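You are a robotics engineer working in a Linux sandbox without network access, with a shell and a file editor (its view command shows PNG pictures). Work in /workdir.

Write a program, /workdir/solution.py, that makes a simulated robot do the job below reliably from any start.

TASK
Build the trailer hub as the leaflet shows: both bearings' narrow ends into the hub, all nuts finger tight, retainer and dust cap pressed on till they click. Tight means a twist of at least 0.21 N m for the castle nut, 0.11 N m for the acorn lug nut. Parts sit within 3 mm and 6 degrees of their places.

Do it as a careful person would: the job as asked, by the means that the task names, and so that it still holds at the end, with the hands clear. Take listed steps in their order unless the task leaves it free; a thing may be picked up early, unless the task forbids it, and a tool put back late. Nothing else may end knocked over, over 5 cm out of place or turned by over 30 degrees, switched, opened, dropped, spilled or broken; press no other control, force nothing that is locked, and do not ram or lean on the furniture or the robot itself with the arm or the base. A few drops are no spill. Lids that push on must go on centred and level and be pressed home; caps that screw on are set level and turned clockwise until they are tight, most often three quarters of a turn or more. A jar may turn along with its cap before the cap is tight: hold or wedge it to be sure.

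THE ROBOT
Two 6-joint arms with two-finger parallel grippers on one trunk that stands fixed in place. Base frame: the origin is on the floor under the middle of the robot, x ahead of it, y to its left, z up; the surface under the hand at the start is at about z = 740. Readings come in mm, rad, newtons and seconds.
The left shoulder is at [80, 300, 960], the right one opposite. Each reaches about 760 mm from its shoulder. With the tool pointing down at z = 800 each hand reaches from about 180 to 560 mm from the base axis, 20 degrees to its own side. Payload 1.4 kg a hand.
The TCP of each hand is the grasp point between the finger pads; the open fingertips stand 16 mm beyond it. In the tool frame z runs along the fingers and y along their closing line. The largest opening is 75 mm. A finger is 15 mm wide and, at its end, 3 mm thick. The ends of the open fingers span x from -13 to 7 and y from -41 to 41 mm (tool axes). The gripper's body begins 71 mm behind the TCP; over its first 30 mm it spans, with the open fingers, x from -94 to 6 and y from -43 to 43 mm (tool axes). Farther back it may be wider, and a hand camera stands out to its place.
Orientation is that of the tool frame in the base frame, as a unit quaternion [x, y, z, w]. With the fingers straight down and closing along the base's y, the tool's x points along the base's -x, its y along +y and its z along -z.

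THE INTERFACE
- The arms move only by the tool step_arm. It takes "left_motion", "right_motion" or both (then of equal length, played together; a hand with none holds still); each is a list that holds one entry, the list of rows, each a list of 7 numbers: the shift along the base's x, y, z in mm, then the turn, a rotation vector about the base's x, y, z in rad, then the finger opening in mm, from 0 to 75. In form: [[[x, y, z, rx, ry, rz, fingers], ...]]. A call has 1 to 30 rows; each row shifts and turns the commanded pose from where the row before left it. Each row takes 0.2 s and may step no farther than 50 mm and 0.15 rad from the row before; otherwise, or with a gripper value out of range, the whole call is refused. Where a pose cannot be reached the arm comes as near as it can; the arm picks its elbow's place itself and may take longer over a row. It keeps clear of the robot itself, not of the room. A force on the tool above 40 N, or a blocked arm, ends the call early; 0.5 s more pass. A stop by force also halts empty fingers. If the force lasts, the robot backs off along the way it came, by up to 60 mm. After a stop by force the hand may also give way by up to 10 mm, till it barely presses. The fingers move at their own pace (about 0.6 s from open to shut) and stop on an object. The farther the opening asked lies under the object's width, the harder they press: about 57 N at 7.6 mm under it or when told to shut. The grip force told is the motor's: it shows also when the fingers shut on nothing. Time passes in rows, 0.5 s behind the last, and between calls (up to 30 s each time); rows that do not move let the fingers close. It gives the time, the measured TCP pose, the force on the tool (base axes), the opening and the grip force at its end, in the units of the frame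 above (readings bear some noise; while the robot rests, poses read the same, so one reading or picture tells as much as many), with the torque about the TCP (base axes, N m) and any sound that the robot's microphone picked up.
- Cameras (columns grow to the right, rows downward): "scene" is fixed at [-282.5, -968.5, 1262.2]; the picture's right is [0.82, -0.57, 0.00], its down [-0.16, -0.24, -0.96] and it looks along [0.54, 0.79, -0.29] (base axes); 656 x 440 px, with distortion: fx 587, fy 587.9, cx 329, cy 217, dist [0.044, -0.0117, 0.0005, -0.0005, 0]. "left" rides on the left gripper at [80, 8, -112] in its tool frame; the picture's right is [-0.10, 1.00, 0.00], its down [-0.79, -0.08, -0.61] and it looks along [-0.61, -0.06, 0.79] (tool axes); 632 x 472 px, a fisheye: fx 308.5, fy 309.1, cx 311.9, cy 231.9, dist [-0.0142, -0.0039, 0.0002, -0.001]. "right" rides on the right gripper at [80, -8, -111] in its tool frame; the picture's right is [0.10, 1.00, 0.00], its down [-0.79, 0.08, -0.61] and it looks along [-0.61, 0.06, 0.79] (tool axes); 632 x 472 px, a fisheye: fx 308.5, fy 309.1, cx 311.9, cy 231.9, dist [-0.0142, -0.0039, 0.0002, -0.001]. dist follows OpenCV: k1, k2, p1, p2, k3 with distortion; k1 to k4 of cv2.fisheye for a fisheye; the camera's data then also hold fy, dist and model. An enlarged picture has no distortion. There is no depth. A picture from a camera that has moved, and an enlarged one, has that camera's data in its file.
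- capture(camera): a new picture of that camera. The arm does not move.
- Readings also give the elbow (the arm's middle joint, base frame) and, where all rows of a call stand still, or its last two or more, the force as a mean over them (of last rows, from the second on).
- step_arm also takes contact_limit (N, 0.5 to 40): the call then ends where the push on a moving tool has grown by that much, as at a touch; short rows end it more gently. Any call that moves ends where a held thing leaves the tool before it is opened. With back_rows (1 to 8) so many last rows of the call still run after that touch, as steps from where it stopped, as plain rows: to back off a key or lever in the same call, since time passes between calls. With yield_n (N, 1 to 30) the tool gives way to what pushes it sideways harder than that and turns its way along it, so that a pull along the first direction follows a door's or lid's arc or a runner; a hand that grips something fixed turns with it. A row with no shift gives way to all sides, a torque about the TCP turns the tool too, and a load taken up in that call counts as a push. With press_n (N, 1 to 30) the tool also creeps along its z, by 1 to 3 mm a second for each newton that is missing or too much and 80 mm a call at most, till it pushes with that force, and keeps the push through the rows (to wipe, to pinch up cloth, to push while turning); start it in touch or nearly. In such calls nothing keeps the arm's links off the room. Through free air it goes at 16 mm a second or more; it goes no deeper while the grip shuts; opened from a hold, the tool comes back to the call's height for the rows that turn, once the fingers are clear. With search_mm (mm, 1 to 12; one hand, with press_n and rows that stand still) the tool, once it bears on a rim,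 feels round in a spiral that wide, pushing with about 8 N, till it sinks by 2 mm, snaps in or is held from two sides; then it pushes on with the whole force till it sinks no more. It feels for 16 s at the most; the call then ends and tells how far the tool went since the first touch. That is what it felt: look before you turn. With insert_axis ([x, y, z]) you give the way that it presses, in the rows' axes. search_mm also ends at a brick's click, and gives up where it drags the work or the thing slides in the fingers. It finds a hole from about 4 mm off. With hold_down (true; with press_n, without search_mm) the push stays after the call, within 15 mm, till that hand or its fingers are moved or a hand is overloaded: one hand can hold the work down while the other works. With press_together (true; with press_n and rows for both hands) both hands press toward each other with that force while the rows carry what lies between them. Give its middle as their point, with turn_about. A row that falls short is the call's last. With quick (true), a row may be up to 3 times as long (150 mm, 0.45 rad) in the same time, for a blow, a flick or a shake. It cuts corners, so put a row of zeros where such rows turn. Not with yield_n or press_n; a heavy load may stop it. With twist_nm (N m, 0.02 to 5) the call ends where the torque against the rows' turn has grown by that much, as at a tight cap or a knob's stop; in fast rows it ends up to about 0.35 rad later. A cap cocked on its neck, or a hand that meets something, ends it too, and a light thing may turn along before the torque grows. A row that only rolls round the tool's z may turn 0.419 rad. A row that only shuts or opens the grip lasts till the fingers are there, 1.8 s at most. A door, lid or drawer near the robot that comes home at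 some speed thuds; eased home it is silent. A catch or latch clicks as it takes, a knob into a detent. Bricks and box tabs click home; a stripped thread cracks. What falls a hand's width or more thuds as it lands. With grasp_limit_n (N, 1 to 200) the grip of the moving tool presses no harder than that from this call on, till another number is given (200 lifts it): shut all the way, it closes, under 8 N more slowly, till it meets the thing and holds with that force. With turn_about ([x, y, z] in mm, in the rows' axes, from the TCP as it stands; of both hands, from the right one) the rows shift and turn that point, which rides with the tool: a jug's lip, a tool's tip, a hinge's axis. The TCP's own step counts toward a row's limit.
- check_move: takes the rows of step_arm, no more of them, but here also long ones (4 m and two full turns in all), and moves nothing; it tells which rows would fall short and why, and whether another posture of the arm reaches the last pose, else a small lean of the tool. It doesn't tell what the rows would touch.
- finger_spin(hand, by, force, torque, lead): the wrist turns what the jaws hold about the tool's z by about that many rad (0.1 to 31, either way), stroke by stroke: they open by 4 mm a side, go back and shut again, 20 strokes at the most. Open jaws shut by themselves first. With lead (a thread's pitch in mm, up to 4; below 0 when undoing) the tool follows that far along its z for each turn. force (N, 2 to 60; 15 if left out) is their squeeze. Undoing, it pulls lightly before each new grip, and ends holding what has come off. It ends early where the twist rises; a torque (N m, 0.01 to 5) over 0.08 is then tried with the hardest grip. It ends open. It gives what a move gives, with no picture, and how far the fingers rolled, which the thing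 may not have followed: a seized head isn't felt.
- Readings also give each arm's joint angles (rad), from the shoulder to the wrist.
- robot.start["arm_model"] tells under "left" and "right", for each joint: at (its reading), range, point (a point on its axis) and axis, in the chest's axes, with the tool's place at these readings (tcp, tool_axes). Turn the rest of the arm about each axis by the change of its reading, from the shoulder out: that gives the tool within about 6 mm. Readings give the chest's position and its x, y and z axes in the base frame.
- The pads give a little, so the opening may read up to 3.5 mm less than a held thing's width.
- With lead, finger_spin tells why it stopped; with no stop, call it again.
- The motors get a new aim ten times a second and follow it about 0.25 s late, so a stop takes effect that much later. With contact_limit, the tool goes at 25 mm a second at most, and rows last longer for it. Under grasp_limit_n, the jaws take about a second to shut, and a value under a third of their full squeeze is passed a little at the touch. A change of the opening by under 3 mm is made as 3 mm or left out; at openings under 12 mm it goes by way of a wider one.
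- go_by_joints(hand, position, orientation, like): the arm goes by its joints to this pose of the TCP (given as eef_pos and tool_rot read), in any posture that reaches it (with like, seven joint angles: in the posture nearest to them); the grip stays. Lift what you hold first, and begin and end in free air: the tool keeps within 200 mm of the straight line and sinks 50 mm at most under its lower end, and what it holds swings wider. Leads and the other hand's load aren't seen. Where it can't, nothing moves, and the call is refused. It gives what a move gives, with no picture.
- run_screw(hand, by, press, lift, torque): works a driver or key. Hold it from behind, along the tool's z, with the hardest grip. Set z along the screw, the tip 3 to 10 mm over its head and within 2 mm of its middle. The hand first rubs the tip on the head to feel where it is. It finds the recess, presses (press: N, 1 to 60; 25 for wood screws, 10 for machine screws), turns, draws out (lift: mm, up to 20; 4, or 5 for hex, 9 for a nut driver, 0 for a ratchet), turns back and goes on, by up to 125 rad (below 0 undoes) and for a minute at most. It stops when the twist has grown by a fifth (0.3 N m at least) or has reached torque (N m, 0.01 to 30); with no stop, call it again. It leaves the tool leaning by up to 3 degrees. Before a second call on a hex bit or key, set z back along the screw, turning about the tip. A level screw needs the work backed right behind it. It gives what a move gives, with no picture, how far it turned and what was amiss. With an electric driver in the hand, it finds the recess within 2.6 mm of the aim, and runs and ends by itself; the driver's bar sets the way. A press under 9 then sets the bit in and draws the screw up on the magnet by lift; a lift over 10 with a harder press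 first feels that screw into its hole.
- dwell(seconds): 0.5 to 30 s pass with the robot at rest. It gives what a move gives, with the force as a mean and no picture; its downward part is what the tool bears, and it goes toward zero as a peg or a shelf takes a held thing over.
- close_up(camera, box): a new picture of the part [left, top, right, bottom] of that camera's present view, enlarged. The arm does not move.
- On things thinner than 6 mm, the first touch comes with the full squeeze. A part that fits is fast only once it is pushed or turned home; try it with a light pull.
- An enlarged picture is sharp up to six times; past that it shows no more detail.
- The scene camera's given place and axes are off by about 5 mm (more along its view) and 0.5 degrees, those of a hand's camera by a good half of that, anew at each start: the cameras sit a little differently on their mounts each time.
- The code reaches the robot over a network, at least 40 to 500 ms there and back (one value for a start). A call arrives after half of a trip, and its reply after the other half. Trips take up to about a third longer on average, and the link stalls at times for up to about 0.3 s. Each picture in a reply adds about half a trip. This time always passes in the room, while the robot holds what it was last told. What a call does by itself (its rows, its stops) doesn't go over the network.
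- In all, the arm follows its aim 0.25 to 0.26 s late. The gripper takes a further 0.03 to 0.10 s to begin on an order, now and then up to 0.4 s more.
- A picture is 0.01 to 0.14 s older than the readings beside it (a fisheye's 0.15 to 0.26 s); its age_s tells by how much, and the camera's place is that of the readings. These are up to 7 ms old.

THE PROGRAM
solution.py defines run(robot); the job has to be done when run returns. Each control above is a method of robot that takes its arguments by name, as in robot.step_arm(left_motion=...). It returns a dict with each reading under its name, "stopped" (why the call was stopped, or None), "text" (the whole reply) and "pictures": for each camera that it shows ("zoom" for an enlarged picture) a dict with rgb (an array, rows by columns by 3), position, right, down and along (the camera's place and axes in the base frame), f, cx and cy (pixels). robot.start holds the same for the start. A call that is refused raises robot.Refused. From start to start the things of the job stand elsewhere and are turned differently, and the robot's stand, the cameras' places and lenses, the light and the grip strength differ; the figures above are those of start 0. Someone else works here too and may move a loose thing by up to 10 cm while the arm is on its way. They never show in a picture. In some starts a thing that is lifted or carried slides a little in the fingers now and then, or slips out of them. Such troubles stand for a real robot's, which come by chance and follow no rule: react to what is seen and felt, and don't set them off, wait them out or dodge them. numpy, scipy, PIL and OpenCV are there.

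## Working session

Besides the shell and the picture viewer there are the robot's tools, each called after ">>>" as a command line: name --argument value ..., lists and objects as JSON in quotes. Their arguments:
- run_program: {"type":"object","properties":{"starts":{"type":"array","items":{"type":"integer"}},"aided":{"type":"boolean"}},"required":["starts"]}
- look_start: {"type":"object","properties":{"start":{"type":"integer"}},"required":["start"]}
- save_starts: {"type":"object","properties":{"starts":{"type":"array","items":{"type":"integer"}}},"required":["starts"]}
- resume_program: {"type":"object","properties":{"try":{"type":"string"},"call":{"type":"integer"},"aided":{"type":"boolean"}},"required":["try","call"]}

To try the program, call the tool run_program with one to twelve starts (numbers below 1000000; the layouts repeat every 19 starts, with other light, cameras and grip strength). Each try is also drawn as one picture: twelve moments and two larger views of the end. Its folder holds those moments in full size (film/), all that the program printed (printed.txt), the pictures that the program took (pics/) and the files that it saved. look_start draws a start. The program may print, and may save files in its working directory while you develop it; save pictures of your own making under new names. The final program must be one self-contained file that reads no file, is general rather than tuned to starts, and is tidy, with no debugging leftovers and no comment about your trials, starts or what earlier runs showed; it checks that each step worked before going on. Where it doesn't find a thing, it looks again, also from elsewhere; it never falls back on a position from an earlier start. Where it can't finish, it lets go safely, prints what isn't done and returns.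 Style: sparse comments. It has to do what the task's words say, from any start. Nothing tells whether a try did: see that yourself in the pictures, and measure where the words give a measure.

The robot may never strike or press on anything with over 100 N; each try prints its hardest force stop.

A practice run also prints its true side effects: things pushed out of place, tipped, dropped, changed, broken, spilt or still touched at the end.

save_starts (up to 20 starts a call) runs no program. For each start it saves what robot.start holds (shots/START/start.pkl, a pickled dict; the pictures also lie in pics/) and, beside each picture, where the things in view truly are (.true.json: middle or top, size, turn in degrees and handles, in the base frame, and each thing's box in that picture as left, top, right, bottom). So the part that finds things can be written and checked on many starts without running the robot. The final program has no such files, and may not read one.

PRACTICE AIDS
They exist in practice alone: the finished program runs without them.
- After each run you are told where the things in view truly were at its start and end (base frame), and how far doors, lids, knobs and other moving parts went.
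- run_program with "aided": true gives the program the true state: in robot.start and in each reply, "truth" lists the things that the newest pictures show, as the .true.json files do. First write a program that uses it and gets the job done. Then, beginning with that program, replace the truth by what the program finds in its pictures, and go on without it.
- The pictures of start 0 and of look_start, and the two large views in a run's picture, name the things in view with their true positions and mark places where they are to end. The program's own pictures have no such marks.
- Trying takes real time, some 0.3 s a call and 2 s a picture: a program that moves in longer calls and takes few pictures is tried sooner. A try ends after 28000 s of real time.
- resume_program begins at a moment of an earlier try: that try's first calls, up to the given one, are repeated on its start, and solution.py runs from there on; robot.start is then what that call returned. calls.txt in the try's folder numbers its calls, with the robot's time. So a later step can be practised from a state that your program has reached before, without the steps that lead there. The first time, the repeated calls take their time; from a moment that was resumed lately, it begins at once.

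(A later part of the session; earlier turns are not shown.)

```bash
cd /workdir && cat src/1_geometry.py src/2_shapes.py
```

```text
"""Builds the trailer hub on its spindle with two arms and their hand cameras."""
import collections
import functools
import itertools
import math

import cv2
import numpy as np
from scipy.optimize import least_squares
from scipy.spatial import ConvexHull
from scipy.spatial.transform import Rotation

cv2.setNumThreads(1)
X, Y, Z = np.eye(3)
DEGREE = np.pi / 180
TABLE = 740.0
from devtools import log, trace  #dev


def unit(v):
    return v / (np.linalg.norm(v, axis=-1, keepdims=True) + 1e-12)


def turn(vector):
    return Rotation.from_rotvec(vector).as_matrix()


def rotvec(matrix):
    return Rotation.from_matrix(matrix).as_rotvec()


def angle(a, b):
    return float(np.arccos(np.clip(unit(a) @ unit(b), -1, 1)))


def bearing_of(v):
    return math.atan2(v[1], v[0])


def wrapped(a):
    return (a + np.pi) % (2 * np.pi) - np.pi


def swing(a, b):
    """The least turn that takes direction a to direction b."""
    axis = np.cross(a, b)
    if np.linalg.norm(axis) < 1e-9:
        axis = np.cross(a, X if abs(unit(a)[0]) < 0.9 else Y)
    return turn(unit(axis) * angle(a, b))


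class Pose:
    def __init__(self, p=(0, 0, 0), R=None):
        self.p = np.array(p, float)
        self.R = np.eye(3) if R is None else np.array(R, float)

    def __matmul__(self, other):
        if isinstance(other, Pose):
            return Pose(self.p + self.R @ other.p, self.R @ other.R)
        return np.asarray(other, float) @ self.R.T + self.p

    @property
    def inv(self):
        return Pose(-self.R.T @ self.p, self.R.T)

    @property
    def axis(self):
        return self.R[:, 2]

    def shifted(self, d):
        return Pose(self.p + d, self.R)

    def turned(self, R, about=None):
        about = self.p if about is None else about
        return Pose(about + R @ (self.p - about), R @ self.R)


# ---------------------------------------------------------------- shapes

class Lathe:
    """A surface of revolution; the profile (r, z) runs with the solid on its left."""

    def __init__(self, profile, at=(0, 0), faint=(), step=2.0, solid=True):
        self.at, self.solid = np.array([*at, 0.0]), solid
        profile = np.array(profile, float)
        self.a, self.b = profile[:-1], profile[1:]
        along = unit(self.b - self.a)
        self.normal = np.c_[along[:, 1], -along[:, 0]]
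        closed = np.allclose(profile[0], profile[-1])
        rings = []
        for i, (r, z) in enumerate(profile[:-1] if closed else profile):
            if r > 0:
                before = self.normal[i - 1 if i or closed else 0]
                after = self.normal[min(i, len(along) - 1)]
                count = int(np.clip(2 * np.pi * r / step, 12, 90))
                for t in np.arange(count) * 2 * np.pi / count:
                    rings.append([r, z, np.cos(t), np.sin(t), *before, *after, i not in faint])
        self.rings = np.array(rings)
        walls = [(i, (k + 0.5) / n) for i, length in enumerate(np.linalg.norm(self.b - self.a, axis=1))
                 for n in [int(round(length / step))] for k in range(n) if abs(self.normal[i, 0]) > 0.2]
        self.wall = np.array([[*(self.a[i] + s * (self.b[i] - self.a[i])), *self.normal[i]]
                              for i, s in walls]).reshape(-1, 4)

    def edges(self, eye):
        eye = eye - self.at
        r, z, c, s, r1, z1, r2, z2, sharp = self.rings.T
        out, up = eye[0] * c + eye[1] * s - r, eye[2] - z
        front1, front2 = r1 * out + z1 * up > 0, r2 * out + z2 * up > 0
        keep = (front1 != front2) | ((sharp > 0) & front1)
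        points, tangents = [np.c_[r * c, r * s, z][keep]], [np.c_[-s, c, 0 * s][keep]]
        r, z, nr, nz = self.wall.T
        cos = (r - nz / nr * (eye[2] - z)) / (np.hypot(*eye[:2]) + 1e-9)
        keep = (abs(cos) < 0.97) & (nr > 0)
        for sign in (1, -1):
            t = np.arctan2(eye[1], eye[0]) + sign * np.arccos(cos[keep])
            c, s = np.cos(t), np.sin(t)
            points.append(np.c_[(r[keep] + 0.01) * c, (r[keep] + 0.01) * s, z[keep]])
            tangents.append(np.c_[-nz[keep] * c, -nz[keep] * s, nr[keep]])
        return np.vstack(points) + self.at, np.vstack(tangents)

    def hides(self, points, eye):
        if not self.solid:
            return np.zeros(len(points), bool)
        p, d = (points - self.at)[:, None], unit(eye - points)[:, None]
        nr, nz = self.normal.T
        level = abs(nr) < 1e-6
        gap = (self.normal * self.a).sum(1) - nz * p[..., 2]
        rate = nz * d[..., 2]
        qa = nr ** 2 * (d[..., :2] ** 2).sum(-1) - rate ** 2
        qb = nr ** 2 * (p[..., :2] * d[..., :2]).sum(-1) + gap * rate
        qc = nr ** 2 * (p[..., :2] ** 2).sum(-1) - gap ** 2
        root = qb ** 2 - qa * qc
        hidden = np.zeros(len(points), bool)
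        span = self.b - self.a
        with np.errstate(all="ignore"):
            for sign in (1, -1):
                t = np.where(level, gap / rate, (sign * np.sqrt(root) - qb) / qa)
                r = np.hypot(p[..., 0] + t * d[..., 0], p[..., 1] + t * d[..., 1]) - self.a[:, 0]
                z = p[..., 2] + t * d[..., 2] - self.a[:, 1]
                s = (r * span[:, 0] + z * span[:, 1]) / (span ** 2).sum(1)
                hidden |= ((t > 0.4) & (s >= 0) & (s <= 1) & (abs(r * nr + z * nz) < 0.05)).any(1)
        return hidden


class Block:
    """A convex solid given by its corners."""

    def __init__(self, corners, step=2.0, solid=True, drawn=True):
        corners = np.array(corners, float)
        hull = ConvexHull(corners)
        self.corners, self.solid = corners, solid
        self.planes = np.unique(hull.equations.round(5), axis=0)
        samples = []
        for i, face in enumerate(hull.simplices if drawn else []):
            for k, j in enumerate(hull.neighbors[i]):
                n1, n2 = hull.equations[i, :3], hull.equations[j, :3]
                if j > i and n1 @ n2 < 0.999:
                    a, b = corners[np.delete(face, k)]
                    n = int(np.linalg.norm(b - a) / step)
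                    samples += [[*(a + (m + 0.5) / n * (b - a)), *unit(b - a), *n1, *n2] for m in range(n)]
        self.samples = np.array(samples).reshape(-1, 4, 3)

    def edges(self, eye):
        p, tangent, n1, n2 = self.samples.transpose(1, 0, 2)
        keep = (((eye - p) * n1).sum(1) > 0) | (((eye - p) * n2).sum(1) > 0)
        return p[keep], tangent[keep]

    def hides(self, points, eye, margin=-0.05):
        if not self.solid:
            return np.zeros(len(points), bool)
        height = points @ self.planes[:, :3].T + self.planes[:, 3] - margin
        rate = (eye - points) @ self.planes[:, :3].T + 1e-9
        t = -height / rate
        return np.where(rate < 0, t, 0).max(1).clip(0) < np.where(rate > 0, t, 1).min(1).clip(None, 1)


class Squashed:
    def __init__(self, piece, scale):
        self.piece, self.scale = piece, np.array(scale)

    def edges(self, eye):
        points, tangents = self.piece.edges(eye / self.scale)
        return points * self.scale, unit(tangents * self.scale)

    def hides(self, points, eye):
        return self.piece.hides(points / self.scale, eye / self.scale)


def prism(outline, z0, z1, at=(0, 0), **kw):
    return Block([(x + at[0], y + at[1], z) for x, y in outline for z in (z0, z1)], **kw)


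def polygon(radius, n, phase=0.0):
    return [(radius * np.cos(t), radius * np.sin(t)) for t in phase + np.arange(n) * 2 * np.pi / n]


def rectangle(a, b):
    return [(a, b), (-a, b), (-a, -b), (a, -b)]


def outline_of(shape, pose, eye, others=()):
    """The edge points and tangents of a shape that can be seen from eye, in the shape's frame."""
    local = pose.inv @ eye
    points, tangents = map(np.vstack, zip(*(piece.edges(local) for piece in shape)))
    for pieces, where in [(shape, pose), *others]:
        into, seen_from = where.inv @ pose, where.inv @ eye
        for piece in pieces:
            keep = ~piece.hides(into @ points, seen_from)
            points, tangents = points[keep], tangents[keep]
    return points, tangents


SEAL = [Lathe([(20.2, 0), (25, 0), (25.05, 9.5), (22, 9.8), (20.3, 9.7), (19.3, 8.6), (19.3, 0.9), (20.2, 0)], faint=(5, 6))]
BEARING = [Lathe([(13.87, 0), (21.35, 0), (21.35, 2.1), (19.5, 2.1), (17.5, 13), (17.9, 13), (17.9, 14.6), (13.87, 14.6),
                  (12.85, 13.55), (12.85, 0.95), (13.87, 0)], faint=(3, 4, 5))]
WASHER = [Lathe([(9.9, 0), (18.5, 0), (18.55, 2.5), (18.1, 2.9), (9.9, 2.9), (9.9, 0)], faint=(2,))]
RETAINER = [Lathe([(17.5, 0), (19.85, 0), (19.85, 14), (19.42, 14.6), (9.9, 14.6), (9.9, 12.8), (17.5, 12.8), (17.5, 0)],
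                  faint=(2, 5, 6))]
CAP = [Lathe([(23, 0), (24.6, 0), (24.5, 4), (27.4, 4), (27.5, 5.6), (24.5, 5.2), (24.7, 29.7), (23.6, 33.4),
              (12, 35.7), (0, 36)], faint=(2, 3, 6))]
CASTLE = [Block([(x, y, z) for radius, z in ((16.55, 0), (16.55, 11.4), (16, 12.4)) for x, y in polygon(radius, 6)], step=1.2),
          prism(polygon(11.4, 6), 12.3, 12.4, step=1.2, solid=False),
          *(Block([turn((k + 0.5) * np.pi / 3 * Z) @ [x, y, z] for x in (11.3, 13.65) for y in (-3.85, 3.85)
                   for z in (12.4, 16.2)], step=3.7) for k in range(6))]
LUG = [Lathe([(6.7, 6), (6.7, 0.9), (7.55, 0), (10, 0), (10.5, 0.5), (10.4, 6.2), (6.7, 6)], faint=(0, 4), step=1.5),
       prism(polygon(11.05, 6), 6.6, 27.5, step=1.2),
       Lathe([(9.35, 27.6), (8.95, 29.8), (7.75, 31.8), (5.5, 33.4), (2.9, 34.4), (0, 34.7)], faint=(1, 2, 3, 4), step=1.5)]
STUDS = np.array([(x, y, 70.5) for x, y in polygon(57.15, 5)])
HUB = [Lathe([(14.6, 0), (29, 0), (29, 44.2), (72, 44.2), (72, 52.3), (28.9, 52.3), (28.9, 60.8), (28.9, 75),
              (25, 74.9), (25, 68.5), (22, 68.5), (22, 60.2), (14.6, 60.2), (14.6, 0)], faint=(0, 2, 5), step=2.5),
       *(Lathe([(6.1, 52.4), (6.1, 69.5), (5.1, 70.5), (0, 70.5)], at=stud[:2], faint=(1, 2)) for stud in STUDS)]
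STAND = [prism(rectangle(60, 75), 9.9, 10, step=4), prism(rectangle(60, 75), 0, 9.9, drawn=False),
         prism(rectangle(22, 22), 10, 46, drawn=False), prism(rectangle(38.35, 38.35), 48.2, 48.4, step=4),
         Lathe([(23.1, 52), (23.1, 57.2), (19.1, 57.4), (19.1, 67.8), (12.35, 68), (12.35, 130.9), (9.35, 130.9),
                (9.35, 148.3), (8.5, 149.3), (0, 149.3)], faint=(0, 7)),
         *(Lathe([(5.1, 14.6), (0, 14.6)], at=xy, step=3) for xy in rectangle(49.3, 64.3))]
PEGS = [(x, 85) for x in range(-100, 101, 50)]
BOARD = [prism(rectangle(130, 120), 9.9, 10, step=6), prism(rectangle(130, 120), 0, 9.9, drawn=False),
         *(Lathe([(5.6, 10), (5.6, 18), (0, 18)], at=xy, step=1.5) for xy in PEGS)]


def fingers(opening):
    tip = [(x, y, 16) for x in (-3.5, 7.3) for y in (-0.1, 2.87)]
    root = [(x, y, -4) for x in (-23, 7.3) for y in (0.2, 6.35)]
    rest = [(x, y, -70) for x in (-79, 7.3) for y in (1.5, 20)]
    return [Block([(x, side * (opening / 2 + y), z) for x, y, z in corners], step=0.8, drawn=drawn)
            for side in (1, -1) for corners, drawn in ((tip + root, True), (root + rest, False))]
```

```bash
cd /workdir && cat src/3_pictures.py src/4_arm.py
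```

```text
# ---------------------------------------------------------------- pictures

class Picture:
    """A picture with its camera at pose (x right, y down, z along the view)."""

    def __init__(self, data, pose):
        self.rgb, self.pose = np.ascontiguousarray(data["rgb"]), pose
        self.f = np.array([data["f"], data.get("fy", data["f"])])
        self.centre = np.array([data["cx"], data["cy"]])
        self.dist = data["dist"] if data.get("model") == "fisheye" else None

    def project(self, points):
        v = self.pose.inv @ points
        if self.dist is None:
            return self.centre + self.f * v[..., :2] / np.maximum(v[..., 2:], 1e-3)
        r = np.hypot(v[..., 0], v[..., 1]) + 1e-9
        t = np.arctan2(r, v[..., 2])
        k = self.dist
        t = np.where(t < 1.05, t * (1 + t * t * (k[0] + t * t * (k[1] + t * t * (k[2] + t * t * k[3])))), 9)
        return self.centre + self.f * v[..., :2] * (t / r)[..., None]

    def sample(self, points, grain):
        """The colours at an array of points about grain mm apart, and where they are known."""
        uv = self.project(points).astype(np.float32)
        shrink = grain * self.f[0] / np.linalg.norm(points[len(points) // 2, points.shape[1] // 2] - self.pose.p)
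        rgb = cv2.GaussianBlur(self.rgb, (0, 0), 0.45 * shrink) if shrink > 1.3 else self.rgb
        known = ((uv > 1) & (uv < np.array(rgb.shape[1::-1]) - 2)).all(-1)
        return cv2.remap(rgb, uv, None, cv2.INTER_LINEAR, borderMode=cv2.BORDER_REPLICATE), known


class Patch:
    """The part of a picture round a point, seen squarely, at grain mm a pixel."""

    def __init__(self, picture, point, half, grain):
        eye = picture.pose.p
        self.pose = Pose(eye, swing(picture.pose.axis, point - eye) @ picture.pose.R)
        distance = np.linalg.norm(point - eye)
        self.grain, self.f, self.half = grain, distance / grain, int(half / grain)
        u, v = np.meshgrid(*2 * [np.arange(-self.half, self.half + 1) * grain])
        self.rgb, self.known = picture.sample(self.pose @ np.dstack([u, v, 0 * u + distance]), grain)
        tone = cv2.GaussianBlur(np.log(self.rgb.astype(np.float32) + 20), (0, 0), 0.8)
        gx, gy = (cv2.Sobel(tone, -1, i, 1 - i, scale=1 / 8) for i in (1, 0))
        self.tensor = np.dstack([(a * b).sum(2) for a, b in ((gx, gx), (gx, gy), (gy, gy))])
        self.tensor *= self.known[..., None]

    def project(self, points, tangents):
        v, t = self.pose.inv @ points, tangents @ self.pose.R
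        xy = v[:, :2] / v[:, 2:]
        along = unit(t[:, :2] - xy * t[:, 2:])
        return self.half + self.f * xy, np.c_[-along[:, 1], along[:, 0]], v

    def covers(self, uv):
        i = np.clip(uv.round().astype(int), 0, 2 * self.half)
        return self.known[i[:, 1], i[:, 0]] & (abs(uv - self.half).max(1) < self.half - 1)

    @staticmethod
    def across(tensor, nx, ny):
        xx, xy, yy = np.moveaxis(tensor, -1, 0)
        energy = xx * nx * nx + 2 * xy * nx * ny + yy * ny * ny
        return np.sqrt(np.maximum(energy - 4 * (xx + yy - energy), 0))

    def profiles(self, uv, normal, offsets):
        at = (uv[:, None] + normal[:, None] * offsets[:, None]).astype(np.float32)
        return self.across(cv2.remap(self.tensor, at, None, cv2.INTER_LINEAR), normal[:, :1], normal[:, 1:])

    def responses(self):
        if not hasattr(self, "maps"):
            t = np.arange(12) * np.pi / 12
            self.maps = np.array([cv2.GaussianBlur(edginess(self.across(self.tensor, np.cos(a), np.sin(a)), 0.05),
                                                   (0, 0), 0.8) for a in t], np.float32)
        return self.maps


def edginess(strength, half=0.03):
    return strength ** 2 / (strength ** 2 + half ** 2)


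def search(patch, shape, pose, reach, others=(), count=1, samples=150):
    """Slide a shape across the patch by up to reach mm; gives the best (score, pose) pairs."""
    points, tangents = outline_of(shape, pose, patch.pose.p, others)
    if len(points) < 12:
        return []
    pick = np.linspace(0, len(points) - 1, min(samples, len(points))).astype(int)
    uv, normal, _ = patch.project(pose @ points[pick], tangents[pick] @ pose.R.T)
    n = max(1, int(reach / patch.grain))
    bins = np.round(np.arctan2(normal[:, 1], normal[:, 0]) / np.pi * 12).astype(int) % 12
    maps, total = patch.responses(), np.zeros((2 * n + 1, 2 * n + 1), np.float32)
    for (u, v), b in zip(uv.round().astype(int).tolist(), bins):
        u0, v0 = max(0, n - u), max(0, n - v)
        part = maps[b, max(0, v - n):max(0, v + n + 1), max(0, u - n):max(0, u + n + 1)]
        total[v0:v0 + part.shape[0], u0:u0 + part.shape[1]] += part
    peaks = np.argwhere(total == cv2.dilate(total, np.ones((5, 5))))
    peaks = peaks[np.argsort(-total[tuple(peaks.T)])[:count]]
    scale = (patch.pose.inv @ pose.p)[2] / patch.f
    return [(total[v, u] / len(pick), pose.shifted(patch.pose.R @ [u - n, v - n, 0] * scale)) for v, u in peaks]


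def refine(patch, shape, pose, prior, slack, others=(), reaches=(5, 4, 3, 2, 2)):
    """Pull a shape's edges onto those of the patch, held to prior within slack (mm, rad)."""
    stiff = np.repeat(1 / np.array(slack, float) ** 2, 3)
    points, tangents = outline_of(shape, pose, patch.pose.p, others)
    if len(points) < 12:
        return pose
    for reach in reaches:
        uv, normal, v = patch.project(pose @ points, tangents @ pose.R.T)
        offsets = np.arange(-reach - 1, reach + 1.1, 0.5)
        g = patch.profiles(uv, normal, offsets)
        left, mid, right = g[:, :-2], g[:, 1:-1], g[:, 2:]
        shift = offsets[1:-1] + 0.25 * (left - right) / np.minimum(left - 2 * mid + right, -1e-9)
        worth = edginess(mid) * ((mid > left) & (mid >= right))
        shift = np.where(worth > 0, shift, 99)
        push = patch.f / v[:, 2:] * np.c_[normal, -(normal * v[:, :2]).sum(1) / v[:, 2]] @ patch.pose.R.T
        J = np.c_[push, np.cross(points @ pose.R.T, push)]
        off = np.r_[pose.p - prior.p, rotvec(pose.R @ prior.R.T)]
        step = np.zeros(6)
        for width in (0.7 * reach, 0.5 * reach, 0.4 * reach):
            w = worth * np.exp(-0.5 * ((shift - (J @ step)[:, None]) / width) ** 2)
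            w /= (w.sum(1, keepdims=True) + 0.15) * (2 * width) ** 2
            step = np.linalg.solve(J.T * w.sum(1) @ J + np.diag(stiff), J.T @ (w * shift).sum(1) - stiff * off)
        pose = Pose(pose.p + step[:3], turn(step[3:]) @ pose.R)
    return pose


def match(patch, shape, pose, others=()):
    """The share of a shape's visible edges that lie on edges of the patch, and their number."""
    points, tangents = outline_of(shape, pose, patch.pose.p, others)
    uv, normal, _ = patch.project(pose @ points, tangents @ pose.R.T)
    inside = patch.covers(uv)
    if inside.sum() < 12:
        return 0.0, 0
    g = patch.profiles(uv[inside], normal[inside], np.arange(-2, 2.1, 0.5))
    peak = g[:, 2:-2].max(1)
    return float((edginess(peak) * (peak >= g.max(1) * 0.97)).mean()), int(inside.sum())


def locate(picture, kind, guesses, reach, slack, others=(), tries=3):
    """The pose near one of the guesses at which a kind of thing best fits the picture, and how well."""
    middle = kind.middle * Z
    coarse = Patch(picture, guesses[0] @ middle, kind.span + reach + 4, 2.4 * kind.grain)
    hits = [(score, pose, guess) for guess in guesses
            for score, pose in search(coarse, kind.shape, guess, reach, others, count=2)]
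    best, fine = (None, 0.0), None
    for _, pose, guess in sorted(hits, key=lambda hit: -hit[0])[:tries]:
        prior = Pose(pose.p, guess.R)
        pose = refine(coarse, kind.shape, pose, prior, slack, others, (4, 3, 2, 2))
        if fine is None or np.linalg.norm(pose.p - anchor) > 4:
            fine, anchor = Patch(picture, pose @ middle, kind.span + 8, kind.grain), pose.p
        pose = refine(fine, kind.shape, pose, prior, slack, others, (4, 3, 2))
        score = match(fine, kind.shape, pose, others)[0]
        if score > best[1]:
            best = pose, score
            shown = fine  #dev
    if best[0] is not None: trace(kind.name, shown, [(kind.shape, best[0], others)], best[1])  #dev
    return best


# ---------------------------------------------------------------- arms

DOWN = np.diag([-1.0, 1, -1])
PINCH = np.array([2.0, 0, 11])
LOWEST = np.array([-2.58, -1.53, 0.04, -1.53, 0.04, -2.05])
HIGHEST = np.array([3.01, 2.05, 3.05, 1.53, 3.10, 2.05])
STIFFNESS = np.array([75, 75, 75, 20, 10, 10])
FRICTION = np.array([5, 20, 17, 11.5, 10, 9.5]) / 1000
SAG = np.array([0, 2, 3, 0, 0, 0]) / 1000
LINKS = np.array([[0, 0, 0], [20, 0, 0], [0, 0, 264], [245, 0, 60], [74, 0, 0], [0, 0, 0]])
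AXES = (2, 1, 1, 1, 2, 0)
PARKED = np.array([-0.5, -0.35, 1.6, 0.9, 1.57, 0])


class Trouble(Exception):
    """A step did not go as meant and has to be taken up anew."""


def about(axis, a):
    R, i, j = np.zeros(np.shape(a) + (3, 3)), (axis + 1) % 3, (axis + 2) % 3
    R[..., axis, axis], R[..., j, i], R[..., i, j] = 1, np.sin(a), -np.sin(a)
    R[..., i, i] = R[..., j, j] = np.cos(a)
    return R


def shoulder(side):
    return np.array([60, 300 * side, 960.0])


def senses(side):
    return np.array([-side, 1, 1, 1, side, -side])


def frames(side, q):
    """The place and axes of each joint and, last, of the tool; q may hold many postures."""
    turns = (q - np.array([0, 0, 1, 0, 1, 0]) * np.pi / 2) * senses(side)
    chain = [(shoulder(side), np.eye(3))]
    for k, (link, axis) in enumerate(zip(LINKS, AXES)):
        p, R = chain[-1]
        chain.append((p + R @ link, R @ about(axis, turns[..., k])))
    p, R = chain[-1]
    return chain[1:] + [(p + R @ [166.3, 0, -44], R @ about(1, np.pi / 2))]


def forward(side, q):
    return Pose(*frames(side, q)[-1])


def jacobian(side, q, point):
    joints = frames(side, q)[:6]
    axes = np.array([R[:, axis] * sense for (_, R), axis, sense in zip(joints, AXES, senses(side))])
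    return np.hstack([np.cross(axes, point - np.array([p for p, _ in joints])), axes]).T


def inverse(side, pose):
    """The joint angles for a tool pose; out of reach, the elbow's angle falls below its range."""
    w = pose @ [-44, 0, -166.3] - shoulder(side)
    yaw = math.atan2(w[1], w[0])
    M = about(2, -yaw) @ pose.R @ about(1, -np.pi / 2)
    pitch = math.atan2(-M[2, 0], M[0, 0])
    x, z = math.hypot(w[0], w[1]) - 20 - 74 * math.cos(pitch), w[2] + 74 * math.sin(pitch)
    forearm = math.hypot(245, 60)
    cos = (x * x + z * z - 264 ** 2 - forearm ** 2) / (2 * 264 * forearm)
    bend = math.acos(max(cos, -1)) if cos < 1 else -math.acosh(cos)
    lift = math.atan2(x, z) - math.atan2(forearm * math.sin(bend), 264 + forearm * math.cos(bend))
    elbow = bend + math.atan2(60, 245)
    return np.array([-side * yaw, lift, elbow, pitch - lift - elbow + np.pi / 2,
                     side * math.asin(np.clip(M[1, 0], -1, 1)) + np.pi / 2, -side * math.atan2(-M[1, 2], M[1, 1])])


def ease(q):
    """How far a posture is from the joints' stops, the stretched elbow and the folded wrist."""
    low, high = np.maximum(LOWEST, [-9, -0.65, 0.42, -9, 0.3, -9]), np.minimum(HIGHEST, [9, 9, 9, 9, 2.84, 9])
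    return np.minimum(q - low, high - q).min(-1)


def tool_axes(heading, lean):
    """Pointing down and, by lean, out toward heading; the camera stays behind."""
    return about(2, heading) @ about(1, -lean) @ DOWN


def between(a, b, step=25.0):
    d, r = b.p - a.p, rotvec(b.R @ a.R.T)
    n = int(max(np.linalg.norm(d) / step, np.linalg.norm(r) / 0.12)) + 1
    return [Pose(a.p + t * d, turn(t * r) @ a.R) for t in np.arange(1, n + 1) / n]


def camera_of(data):
    u, _, v = np.linalg.svd(np.array([data["right"], data["down"], data["along"]]).T)
    return Pose(data["position"], u @ v)


class Hand:
    """One arm with its gripper and camera. Its aims lead the joints by as much as friction holds them back."""

    def __init__(self, robot, name):
        self.robot, self.name, self.side = robot, name, 1 if name == "left" else -1
        self.reply, self.lens = robot.start, robot.start["pictures"][name]
        self.read = np.delete(self.reply[name + "_joint angles"], 2)
        self.offsets, self.local, self.heard = np.zeros(6), np.zeros(6), []
        self.mount = self.given = forward(self.side, self.read).inv @ camera_of(self.lens)
        self.aim, self.adrift = self.read, True
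        self.opening, self.held, self.hold = 75.0, None, None

    @property
    def q(self):
        return self.read + self.offsets + self.local

    @property
    def pose(self):
        return forward(self.side, self.q)

    @property
    def width(self):
        return self.reply[self.name + "_gripper_width"]

    @property  #dev
    def force(self):  #dev
        return np.array(self.reply[self.name + "_ft_force"])  #dev

    @property
    def part(self):
        return self.pose @ self.hold

    def register(self, seen, known):
        """Bend the joints' offsets, for the work at this spot, so that a point is seen where it is known to be."""
        self.local = self.local + np.linalg.solve(jacobian(self.side, self.q, seen), np.r_[known - seen, 0, 0, 0])

    def balanced(self, q, force=np.zeros(3), point=PINCH):
        """The aim at which the arm rests at a posture with its load, and bears on a point with a force."""
        tool = forward(self.side, q)
        torque = jacobian(self.side, q, tool @ point)[:3].T @ force
        if self.held:
            torque += jacobian(self.side, q, tool @ self.hold @ (self.held.kind.middle * Z))[2] * self.held.kind.weight
        return q - self.offsets - self.local - SAG + torque / 1000 / STIFFNESS

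    def call(self, control, **arguments):
        self.reply = getattr(self.robot, control)(**arguments)
        self.read = np.delete(self.reply[self.name + "_joint angles"], 2)
        self.heard += [line for line in self.reply["text"].splitlines() if line.startswith("heard")]
        odd = [l for l in self.reply['text'].splitlines() if not l.startswith(('time_s', 'left_', 'right_', 'chest', 'truth', 'left joints allow', 'right joints allow'))]  #dev
        if odd: log('   !', odd)  #dev

    def send(self, aims, **options):
        rows, a, pace = [], forward(self.side, self.aim), 3 if options.get("quick") else 1
        before = self.read  #dev
        for aim in aims:
            b = forward(self.side, aim)
            d, r = b.p - a.p, rotvec(b.R @ a.R.T)
            n = int(max(np.linalg.norm(d) / 49, np.linalg.norm(r) / 0.148) / pace) + 1
            rows += [[*(d / n).tolist(), *(r / n).tolist(), float(self.opening)]] * n
            a = b
        for k in range(0, len(rows), 30):
            self.call("step_arm", **{self.name + "_motion": [rows[k:k + 30]]}, **options)
            if self.reply["stopped"] or "short" in self.reply["text"]:
                self.aim, self.adrift = self.read, True
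                raise Trouble(self.reply["stopped"] or "the arm fell short")
        import devtools; devtools.moved(self, before, aims)  #dev
        self.aim = np.array(aims[-1])

    def anchor(self):
        """In free air, make the commanded pose known again."""
        if self.adrift:
            aim = self.balanced(self.q)
            pose = forward(self.side, aim)
            self.call("go_by_joints", hand=self.name, position=pose.p.tolist(),
                      orientation=Rotation.from_matrix(pose.R).as_quat().tolist(), like=np.insert(aim, 2, 0).tolist())
            self.aim, self.adrift = aim, False

    def follow(self, postures, wait=0, rest=2, force=np.zeros(3), **options):
        last, way, aims = self.q, np.zeros(6), []
        for q in postures:
            moves = abs(q - last) > 0.0015
            way, last = np.where(moves, np.sign(q - last), way), np.where(moves, q, last)
            aims.append(np.clip(self.balanced(q, force) + way * FRICTION, LOWEST, HIGHEST))
        self.send([self.balanced(self.q)] * wait + aims + aims[-1:] * rest, **options)

    def line(self, goal, step=25.0, **options):
        postures = [inverse(self.side, pose) for pose in between(self.pose, goal, step)]
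        if ease(np.array(postures)).min() < -0.1:
            raise Trouble("out of reach")
        self.follow(postures, **options)

    def settle(self, goal, point=PINCH, weights=(1, 1, 0.5), rounds=5):
        """Trim the pose with as few joints as will do, for each that moves stops a little astray."""
        scale, extra = np.array([*weights, 45, 45, 25]), np.zeros(6)
        for _ in range(rounds):
            pose = self.pose
            miss = scale * np.r_[goal @ point - pose @ point, rotvec(goal.R @ pose.R.T)]
            J = scale[:, None] * jacobian(self.side, self.q, pose @ point)
            best = (miss @ miss - 0.15, np.zeros(6))
            for used in itertools.product((0, 1), repeat=6):
                step = np.linalg.lstsq(J * used, miss, rcond=None)[0]
                scatter = (J * used * (0.0013 + 0.08 * abs(step))) ** 2
                best = min(best, (((miss - J @ step) ** 2).sum() + scatter.sum(), step), key=lambda b: b[0])
            step = best[1]
            log('   settle', miss, step * 1e3)  #dev
            if abs(step).max() < 1e-6:
                return
            q = self.q + step
            self.send([self.balanced(q) + extra + FRICTION * np.tanh(step / 0.002)] * 2)
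            extra = np.clip(extra + np.where(abs(step) > 0.002, 0.6 * (q - self.q), 0), -0.012, 0.012)

    def push(self, force, point):
        """Bear down on something with a force."""
        give = np.linalg.solve(jacobian(self.side, self.q, self.pose @ point), np.r_[-Z, 0, 0, 0])
        start, end = self.aim, self.balanced(self.q, -force * Z, point) + FRICTION * np.tanh(give / 0.0007)
        self.send([(start + end) / 2, end, end, end])

    def drift(self, point):
        """How a point of the tool moves, and the tool turns, for each mm that the shoulder alone lowers it."""
        column = jacobian(self.side, self.q, self.pose @ point)[:, 1]
        return column / -column[2]

    def dip(self, depth, point, force=2.0):
        """Go down by the shoulder alone, so that no other joint strays."""
        joint = np.eye(6)[1]
        step = joint * depth / -jacobian(self.side, self.q, self.pose @ point)[2, 1]
        self.send([self.balanced(self.q + share * step, -force * Z, point) + joint * FRICTION for share in (0.5, 1, 1, 1)])

    def relax(self):
        self.send([self.balanced(self.q)])

    def grip(self, opening, squeeze=200):
        self.opening = float(np.clip(opening, 0, 75))
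        self.send([self.aim] * 3, grasp_limit_n=squeeze)

    @property
    def eye(self):
        return self.pose @ self.mount

    def look(self, *spots):
        """A picture: the whole view, or enlarged to take in the spots (point, radius)."""
        if spots:
            view, corners = Picture(self.lens, self.eye), []
            for point, radius in spots:
                half = view.f[0] * radius / np.linalg.norm(point - view.pose.p)
                corners += [view.project(point) + half, view.project(point) - half]
            size = np.array(view.rgb.shape[1::-1])
            low = np.clip(np.min(corners, 0), 0, size - 60)
            box = [*low, *np.clip(np.max(corners, 0), low + 60, size)]
        if spots and max(box[2] - box[0], box[3] - box[1]) < 380:
            reply = self.robot.close_up(camera=self.name, box=[int(b) for b in box])
        else:
            reply = self.robot.capture(camera=self.name)
        data = reply["pictures"].get("zoom") or reply["pictures"][self.name]
        self.read = inverse(self.side, camera_of(data) @ self.given.inv)
        import devtools; devtools.keep(dict(data=data, side=self.side, read=self.read, offsets=self.offsets + self.local, mount=(self.mount.p, self.mount.R), width=self.width, truth=reply.get('truth'), t=self.reply['time_s'])); self.truth = reply.get('truth')  #dev
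        return Picture(data, self.eye)
```

```bash
cd /workdir && cat src/5_room.py src/6_job.py
```

```text
# ---------------------------------------------------------------- things and free room

class Kind:
    def __init__(self, name, shape, radius, height, width=None, pinch=6.0, sides=0, grain=0.25, weight=0.0):
        self.name, self.shape, self.radius, self.height = name, shape, radius, height
        self.width, self.pinch, self.sides, self.grain = width or 2 * radius, pinch, sides, grain
        self.middle, self.span, self.weight = height / 2, math.hypot(radius, height / 2), weight

    def spins(self, pose):
        """The poses that look different when the thing is turned about its axis."""
        return [pose @ Pose(R=about(2, a)) for a in (np.arange(6) * np.pi / 3 / self.sides if self.sides else [0.0])]

    def nearest(self, pose, like):
        """Of the poses that look the same, the one most like another."""
        if not self.sides:
            return Pose(pose.p, swing(like.axis, pose.axis) @ like.R)
        return max((pose @ Pose(R=about(2, 2 * np.pi * k / self.sides)) for k in range(self.sides)),
                   key=lambda same: same.R[:, 0] @ like.R[:, 0])

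    def posed(self, centre, axis, spin=0.0):
        """The pose with this middle and axis; unspun, its y is level."""
        R = about(2, bearing_of(axis)) @ about(1, angle(axis, Z)) @ about(2, spin)
        return Pose(centre - self.middle * R[:, 2], R)

    def rise(self, axis):
        """How high the middle lies over the lowest point."""
        return self.middle * abs(axis[2]) + min(self.radius, self.width / 2 + 0.3) * math.hypot(*axis[:2])


def upended(shape, height):
    return [Lathe(np.vstack([piece.a, piece.b[-1:]])[::-1] * [1, -1] + [0, height], faint=(5, 6, 7))
            for piece in shape]


seal = Kind("grease seal", SEAL, 25, 9.6)
inner = Kind("inner bearing", BEARING, 21.4, 14.6)
outer = Kind("outer bearing", upended(BEARING, 14.6), 21.4, 14.6, pinch=14.5)
hub = Kind("hub", HUB, 72, 75, width=57.8, pinch=63, sides=5, grain=0.45, weight=7)
washer = Kind("washer", WASHER, 18.5, 2.9, pinch=3)
castle = Kind("castle nut", CASTLE, 16.5, 16.2, width=28.6, pinch=8, sides=6, grain=0.2)
retainer = Kind("retainer", RETAINER, 19.9, 14.6, pinch=10)
cap = Kind("dust cap", CAP, 27.5, 36, width=49, pinch=20)
lug = Kind("lug nut", LUG, 11, 34.7, width=19.1, pinch=20, sides=6, grain=0.2)
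stand = Kind("stand", STAND, 96, 149.3, sides=2, grain=0.5)
board = Kind("board", BOARD, 177, 18, sides=1, grain=1.0)


class Thing:
    def __init__(self, kind, pose):
        self.kind, self.pose = kind, pose

    @property
    def centre(self):
        return self.pose @ (self.kind.middle * Z)

    def solids(self):
        kind, axis, p, yaw = self.kind, self.pose.axis, self.pose.p, bearing_of(self.pose.R[:, 0])
        if kind is stand:
            return [solid(p, 0, 10, (60, 75), yaw), solid(p, 0, 52, (24, 24), yaw), solid(p + 44 * Z, 0, 7, (39, 39), yaw),
                    solid(p, 23.2, 58), solid(p, 19.1, 68), solid(p, 12.5, 131), solid(p, 9.4, 149.3),
                    *(solid(self.pose @ [x, y, 0], 6, 15) for x, y in rectangle(49.3, 64.3))]
        if kind is board:
            return [solid(p, 0, 10, (130, 120), yaw), solid(self.pose @ [85, 10, 0], 0, 18, (5, 13), yaw),
                    *(solid(self.pose @ [x, y, 0], 6, 18) for x, y in PEGS)]
        if kind is hub and axis[2] > 0.97:
            return [solid(p, 29, 75), solid(p + 44 * Z, 72, 9), *(solid(top - 18 * Z, 6.5, 18) for top in self.pose @ STUDS)]
        level, rise = math.hypot(*axis[:2]), kind.rise(axis)
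        if level > 0.8:
            return [solid(self.centre - rise * Z, 0, 2 * rise, (kind.middle, kind.radius), bearing_of(axis))]
        radius = kind.width / 2 if kind is cap and self.pose.p[2] > TABLE + 100 else kind.radius
        return [solid(self.centre - rise * Z, radius + kind.middle * level / 2, 2 * rise)]


def solid(foot, radius, height, half=(0, 0), yaw=0.0):
    """An upright box with rounded corners."""
    return [*foot[:2], math.cos(yaw), math.sin(yaw), *half, radius, foot[2], foot[2] + height]


def gaps(balls, solids):
    """The least room between each set of balls (x, y, z, radius) and the solids or the table."""
    x, y, z, radius = np.moveaxis(balls[..., None].astype(np.float32), -2, 0)
    cx, cy, c, s, a, b, r, z0, z1 = np.array(solids, np.float32).T
    u, v = abs((x - cx) * c + (y - cy) * s) - a, abs((y - cy) * c - (x - cx) * s) - b
    out = np.hypot(u.clip(0), v.clip(0)) + np.maximum(u, v).clip(None, 0) - r
    over = np.maximum(z0 - z, z - z1)
    distance = np.hypot(out.clip(0), over.clip(0)) + np.maximum(out, over).clip(None, 0)
    return (distance - radius).min((-1, -2))


def gripper_balls(side, opening):
    rows = ((14.8, -5.5, 3, 1.5), (8, -10, 3, 2.2), (0, -16, 4, 2.9), (-12, -25, 4, 4.5), (-27, -37, 4, 6.5),
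            (-45, -58, 4, 8.5), (-62, -84, 5, 10))
    return np.array([(x, way * (opening / 2 + r), z, r) for z, back, n, r in rows
                     for x in np.linspace(back, 7.3 - r, n) for way in (1, -1)]
                    + [(x, y, -70, 9) for x in np.linspace(-85, -2, 6) for y in np.linspace(-34, 34, 7)]
                    + [(-44, 0, -112, 34), (-44, 0, -166, 42), (80, 8 * side, -111, 19)]
                    + [(x, 4 * side, -111, 8) for x in (5, 25, 45)])


def part_balls(kind, hold):
    rings = [(29, 0), (29, 30), (72, 48), (50, 48)] if kind is hub else [(kind.radius, 0), (kind.radius, kind.height)]
    points = [(x, y, z) for radius, z in rings for x, y in polygon(radius, 14 if kind is hub else 8)]
    return np.c_[hold @ (points + [(0, 0, 0)]), np.zeros(len(points) + 1)]


def arm_balls(side, postures, tool):
    chain = frames(side, np.atleast_2d(postures))
    (elbow, _), (wrist, _), (p, R) = chain[2], chain[3], chain[-1]
    forearm = elbow[:, None] + np.linspace(0, 1, 6)[:, None] * (wrist - elbow)[:, None]
    points = np.concatenate([p[:, None] + tool[:, :3] @ R.transpose(0, 2, 1), forearm], 1)
    return np.dstack([points, np.tile(np.r_[tool[:, 3], [45] * 6], (len(points), 1))])


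def sweep(corners, step=0.05):
    """Postures along straight joint moves from corner to corner."""
    return np.vstack([np.linspace(a, b, int(abs((b - a) * [2, 2, 2, 1, 1, 1]).max() / step) + 2)[1:]
                      for a, b in zip(corners, corners[1:])])


# ---------------------------------------------------------------- the workplace

class Bench:
    """What is known of the table, and the moves that go by it."""

    def __init__(self, robot):
        self.left, self.right = self.hands = Hand(robot, "left"), Hand(robot, "right")
        self.things, self.mounted, self.sightings = [], [], []
        self.stand = self.board = self.hub = self.mat = None
        self.debug = []  #dev
        self.fixtures = [solid([0, 0, 0], 0, TABLE, (2000, 2000)), solid([0, 0, 0], 0, 860, (174, 440)),
                         solid([0, 0, 0], 70, 1600), solid([60, 300, 0], 75, 1060), solid([60, -300, 0], 75, 1060)]
        self.unknown = [solid([500, 150, 0], 0, 900, (300, 560)), solid([760, 150, 0], 0, 1010, (90, 700))]
        self.random = np.random.default_rng(0)
        import devtools; devtools.D.clock = lambda: max(h.reply['time_s'] for h in self.hands)  #dev

    def solids(self, hand, skip=()):
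        other = self.right if hand is self.left else self.left
        balls = arm_balls(other.side, other.q, np.array([(0, 0, -10, 50), (-44, 0, -85, 75), (-44, 0, -166, 45),
                                                         (70, 0, -111, 30)]))[0]
        things = [t for t in self.things + self.mounted + [self.stand, self.board] if t and t not in skip and t is not hand.held]
        return (self.fixtures + self.unknown + [s for thing in things for s in thing.solids()]
                + [solid(ball[:3] - ball[3] * Z, ball[3], 2 * ball[3]) for ball in balls])

    def room(self, hand, postures, opening=None, skip=(), laden=True):
        tool = gripper_balls(hand.side, max(hand.opening, hand.width) if opening is None else opening)
        if laden and hand.held:
            tool = np.vstack([tool, part_balls(hand.held.kind, hand.hold)])
        balls, solids = arm_balls(hand.side, postures, tool), np.array(self.solids(hand, skip))
        low, high = (balls[..., :3] - balls[..., 3:]).min((0, 1)), (balls[..., :3] + balls[..., 3:]).max((0, 1))
        size = (np.hypot(solids[:, 4], solids[:, 5]) + solids[:, 6] + 40)[:, None]
        near = ((solids[:, :2] + size > low[:2]) & (solids[:, :2] - size < high[:2])).all(1) & (solids[:, 8] > low[2] - 40)
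        near[0] = True
        return gaps(balls, solids[near]).clip(None, 40)

    def travel(self, hand, goal):
        """Go to a pose by a way that keeps well clear of everything."""
        hand.local = np.zeros(6)
        start, end = hand.q, inverse(hand.side, goal)
        ends = self.room(hand, [start, end]) - 2
        best = None
        for attempt in range(600):
            corners = [start, *(self.detour(hand, a, b, attempt) for a, b in ((start, end), (end, start))), end]
            path = sweep(corners if attempt else [start, end])
            if (best is None or len(path) < len(best)) and ease(path).min() > min(0, ease(start), ease(end)) - 0.01:
                tips, slope = frames(hand.side, path)[-1][0], 0.2 / (1 + attempt / 150)
                need = np.minimum(*(min(e, 12) + slope * np.linalg.norm(tips - p, axis=1)
                                    for e, p in zip(ends, (hand.pose.p, goal.p)))).clip(None, 10 + 100 * slope)
                if (self.room(hand, path) >= need).all():
                    best, last = path, min(attempt * 2, attempt + 10) if best is None else last
            if best is not None and attempt >= last:
                log('  travel', hand.name, goal.p, 'attempts', attempt, 'n', len(best))  #dev
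                hand.anchor()
                stride = 1 if hand.held and hand.held.kind is hub else 2
                return hand.follow(best[::-stride][::-1])
        raise Trouble("no free way")

    def detour(self, hand, q, other, boldness):
        """A posture to pass on leaving one for another: raised, or drawn back along the tool."""
        chance, size = self.random, min(1 + boldness / 20, 6)
        if boldness % 2:
            lift = [0, -0.15, -0.1, 0.25, 0, 0] * chance.uniform(0, size, 6) + chance.normal(0, min(boldness / 500, 0.3), 6)
            return q + chance.uniform(0, 0.35) * (other - q) + lift
        pose = forward(hand.side, q)
        way = chance.uniform() * Z - chance.uniform() * pose.axis + chance.normal(0, size / 12, 3)
        return inverse(hand.side, pose.shifted(unit(way) * chance.uniform(10, 30) * size))

    def make_way(self, hand):
        """Draw the other arm back and to its side."""
        other = self.right if hand is self.left else self.left
        parked = forward(other.side, PARKED)
        if np.linalg.norm(other.pose.p - parked.p) > 40:
            self.travel(other, parked)

    def ground(self, point):
        """The height of the table, the board, its rib or the stand's plate under a point."""
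        for thing, middle, half, height in ((self.board, (85, 10), (9, 13), 18), (self.board, 0, (130, 120), 10),
                                            (self.stand, 0, (60, 75), 10)):
            if thing and (abs((thing.pose.inv @ point)[:2] - middle) < half).all():
                return TABLE + height
        return TABLE
```

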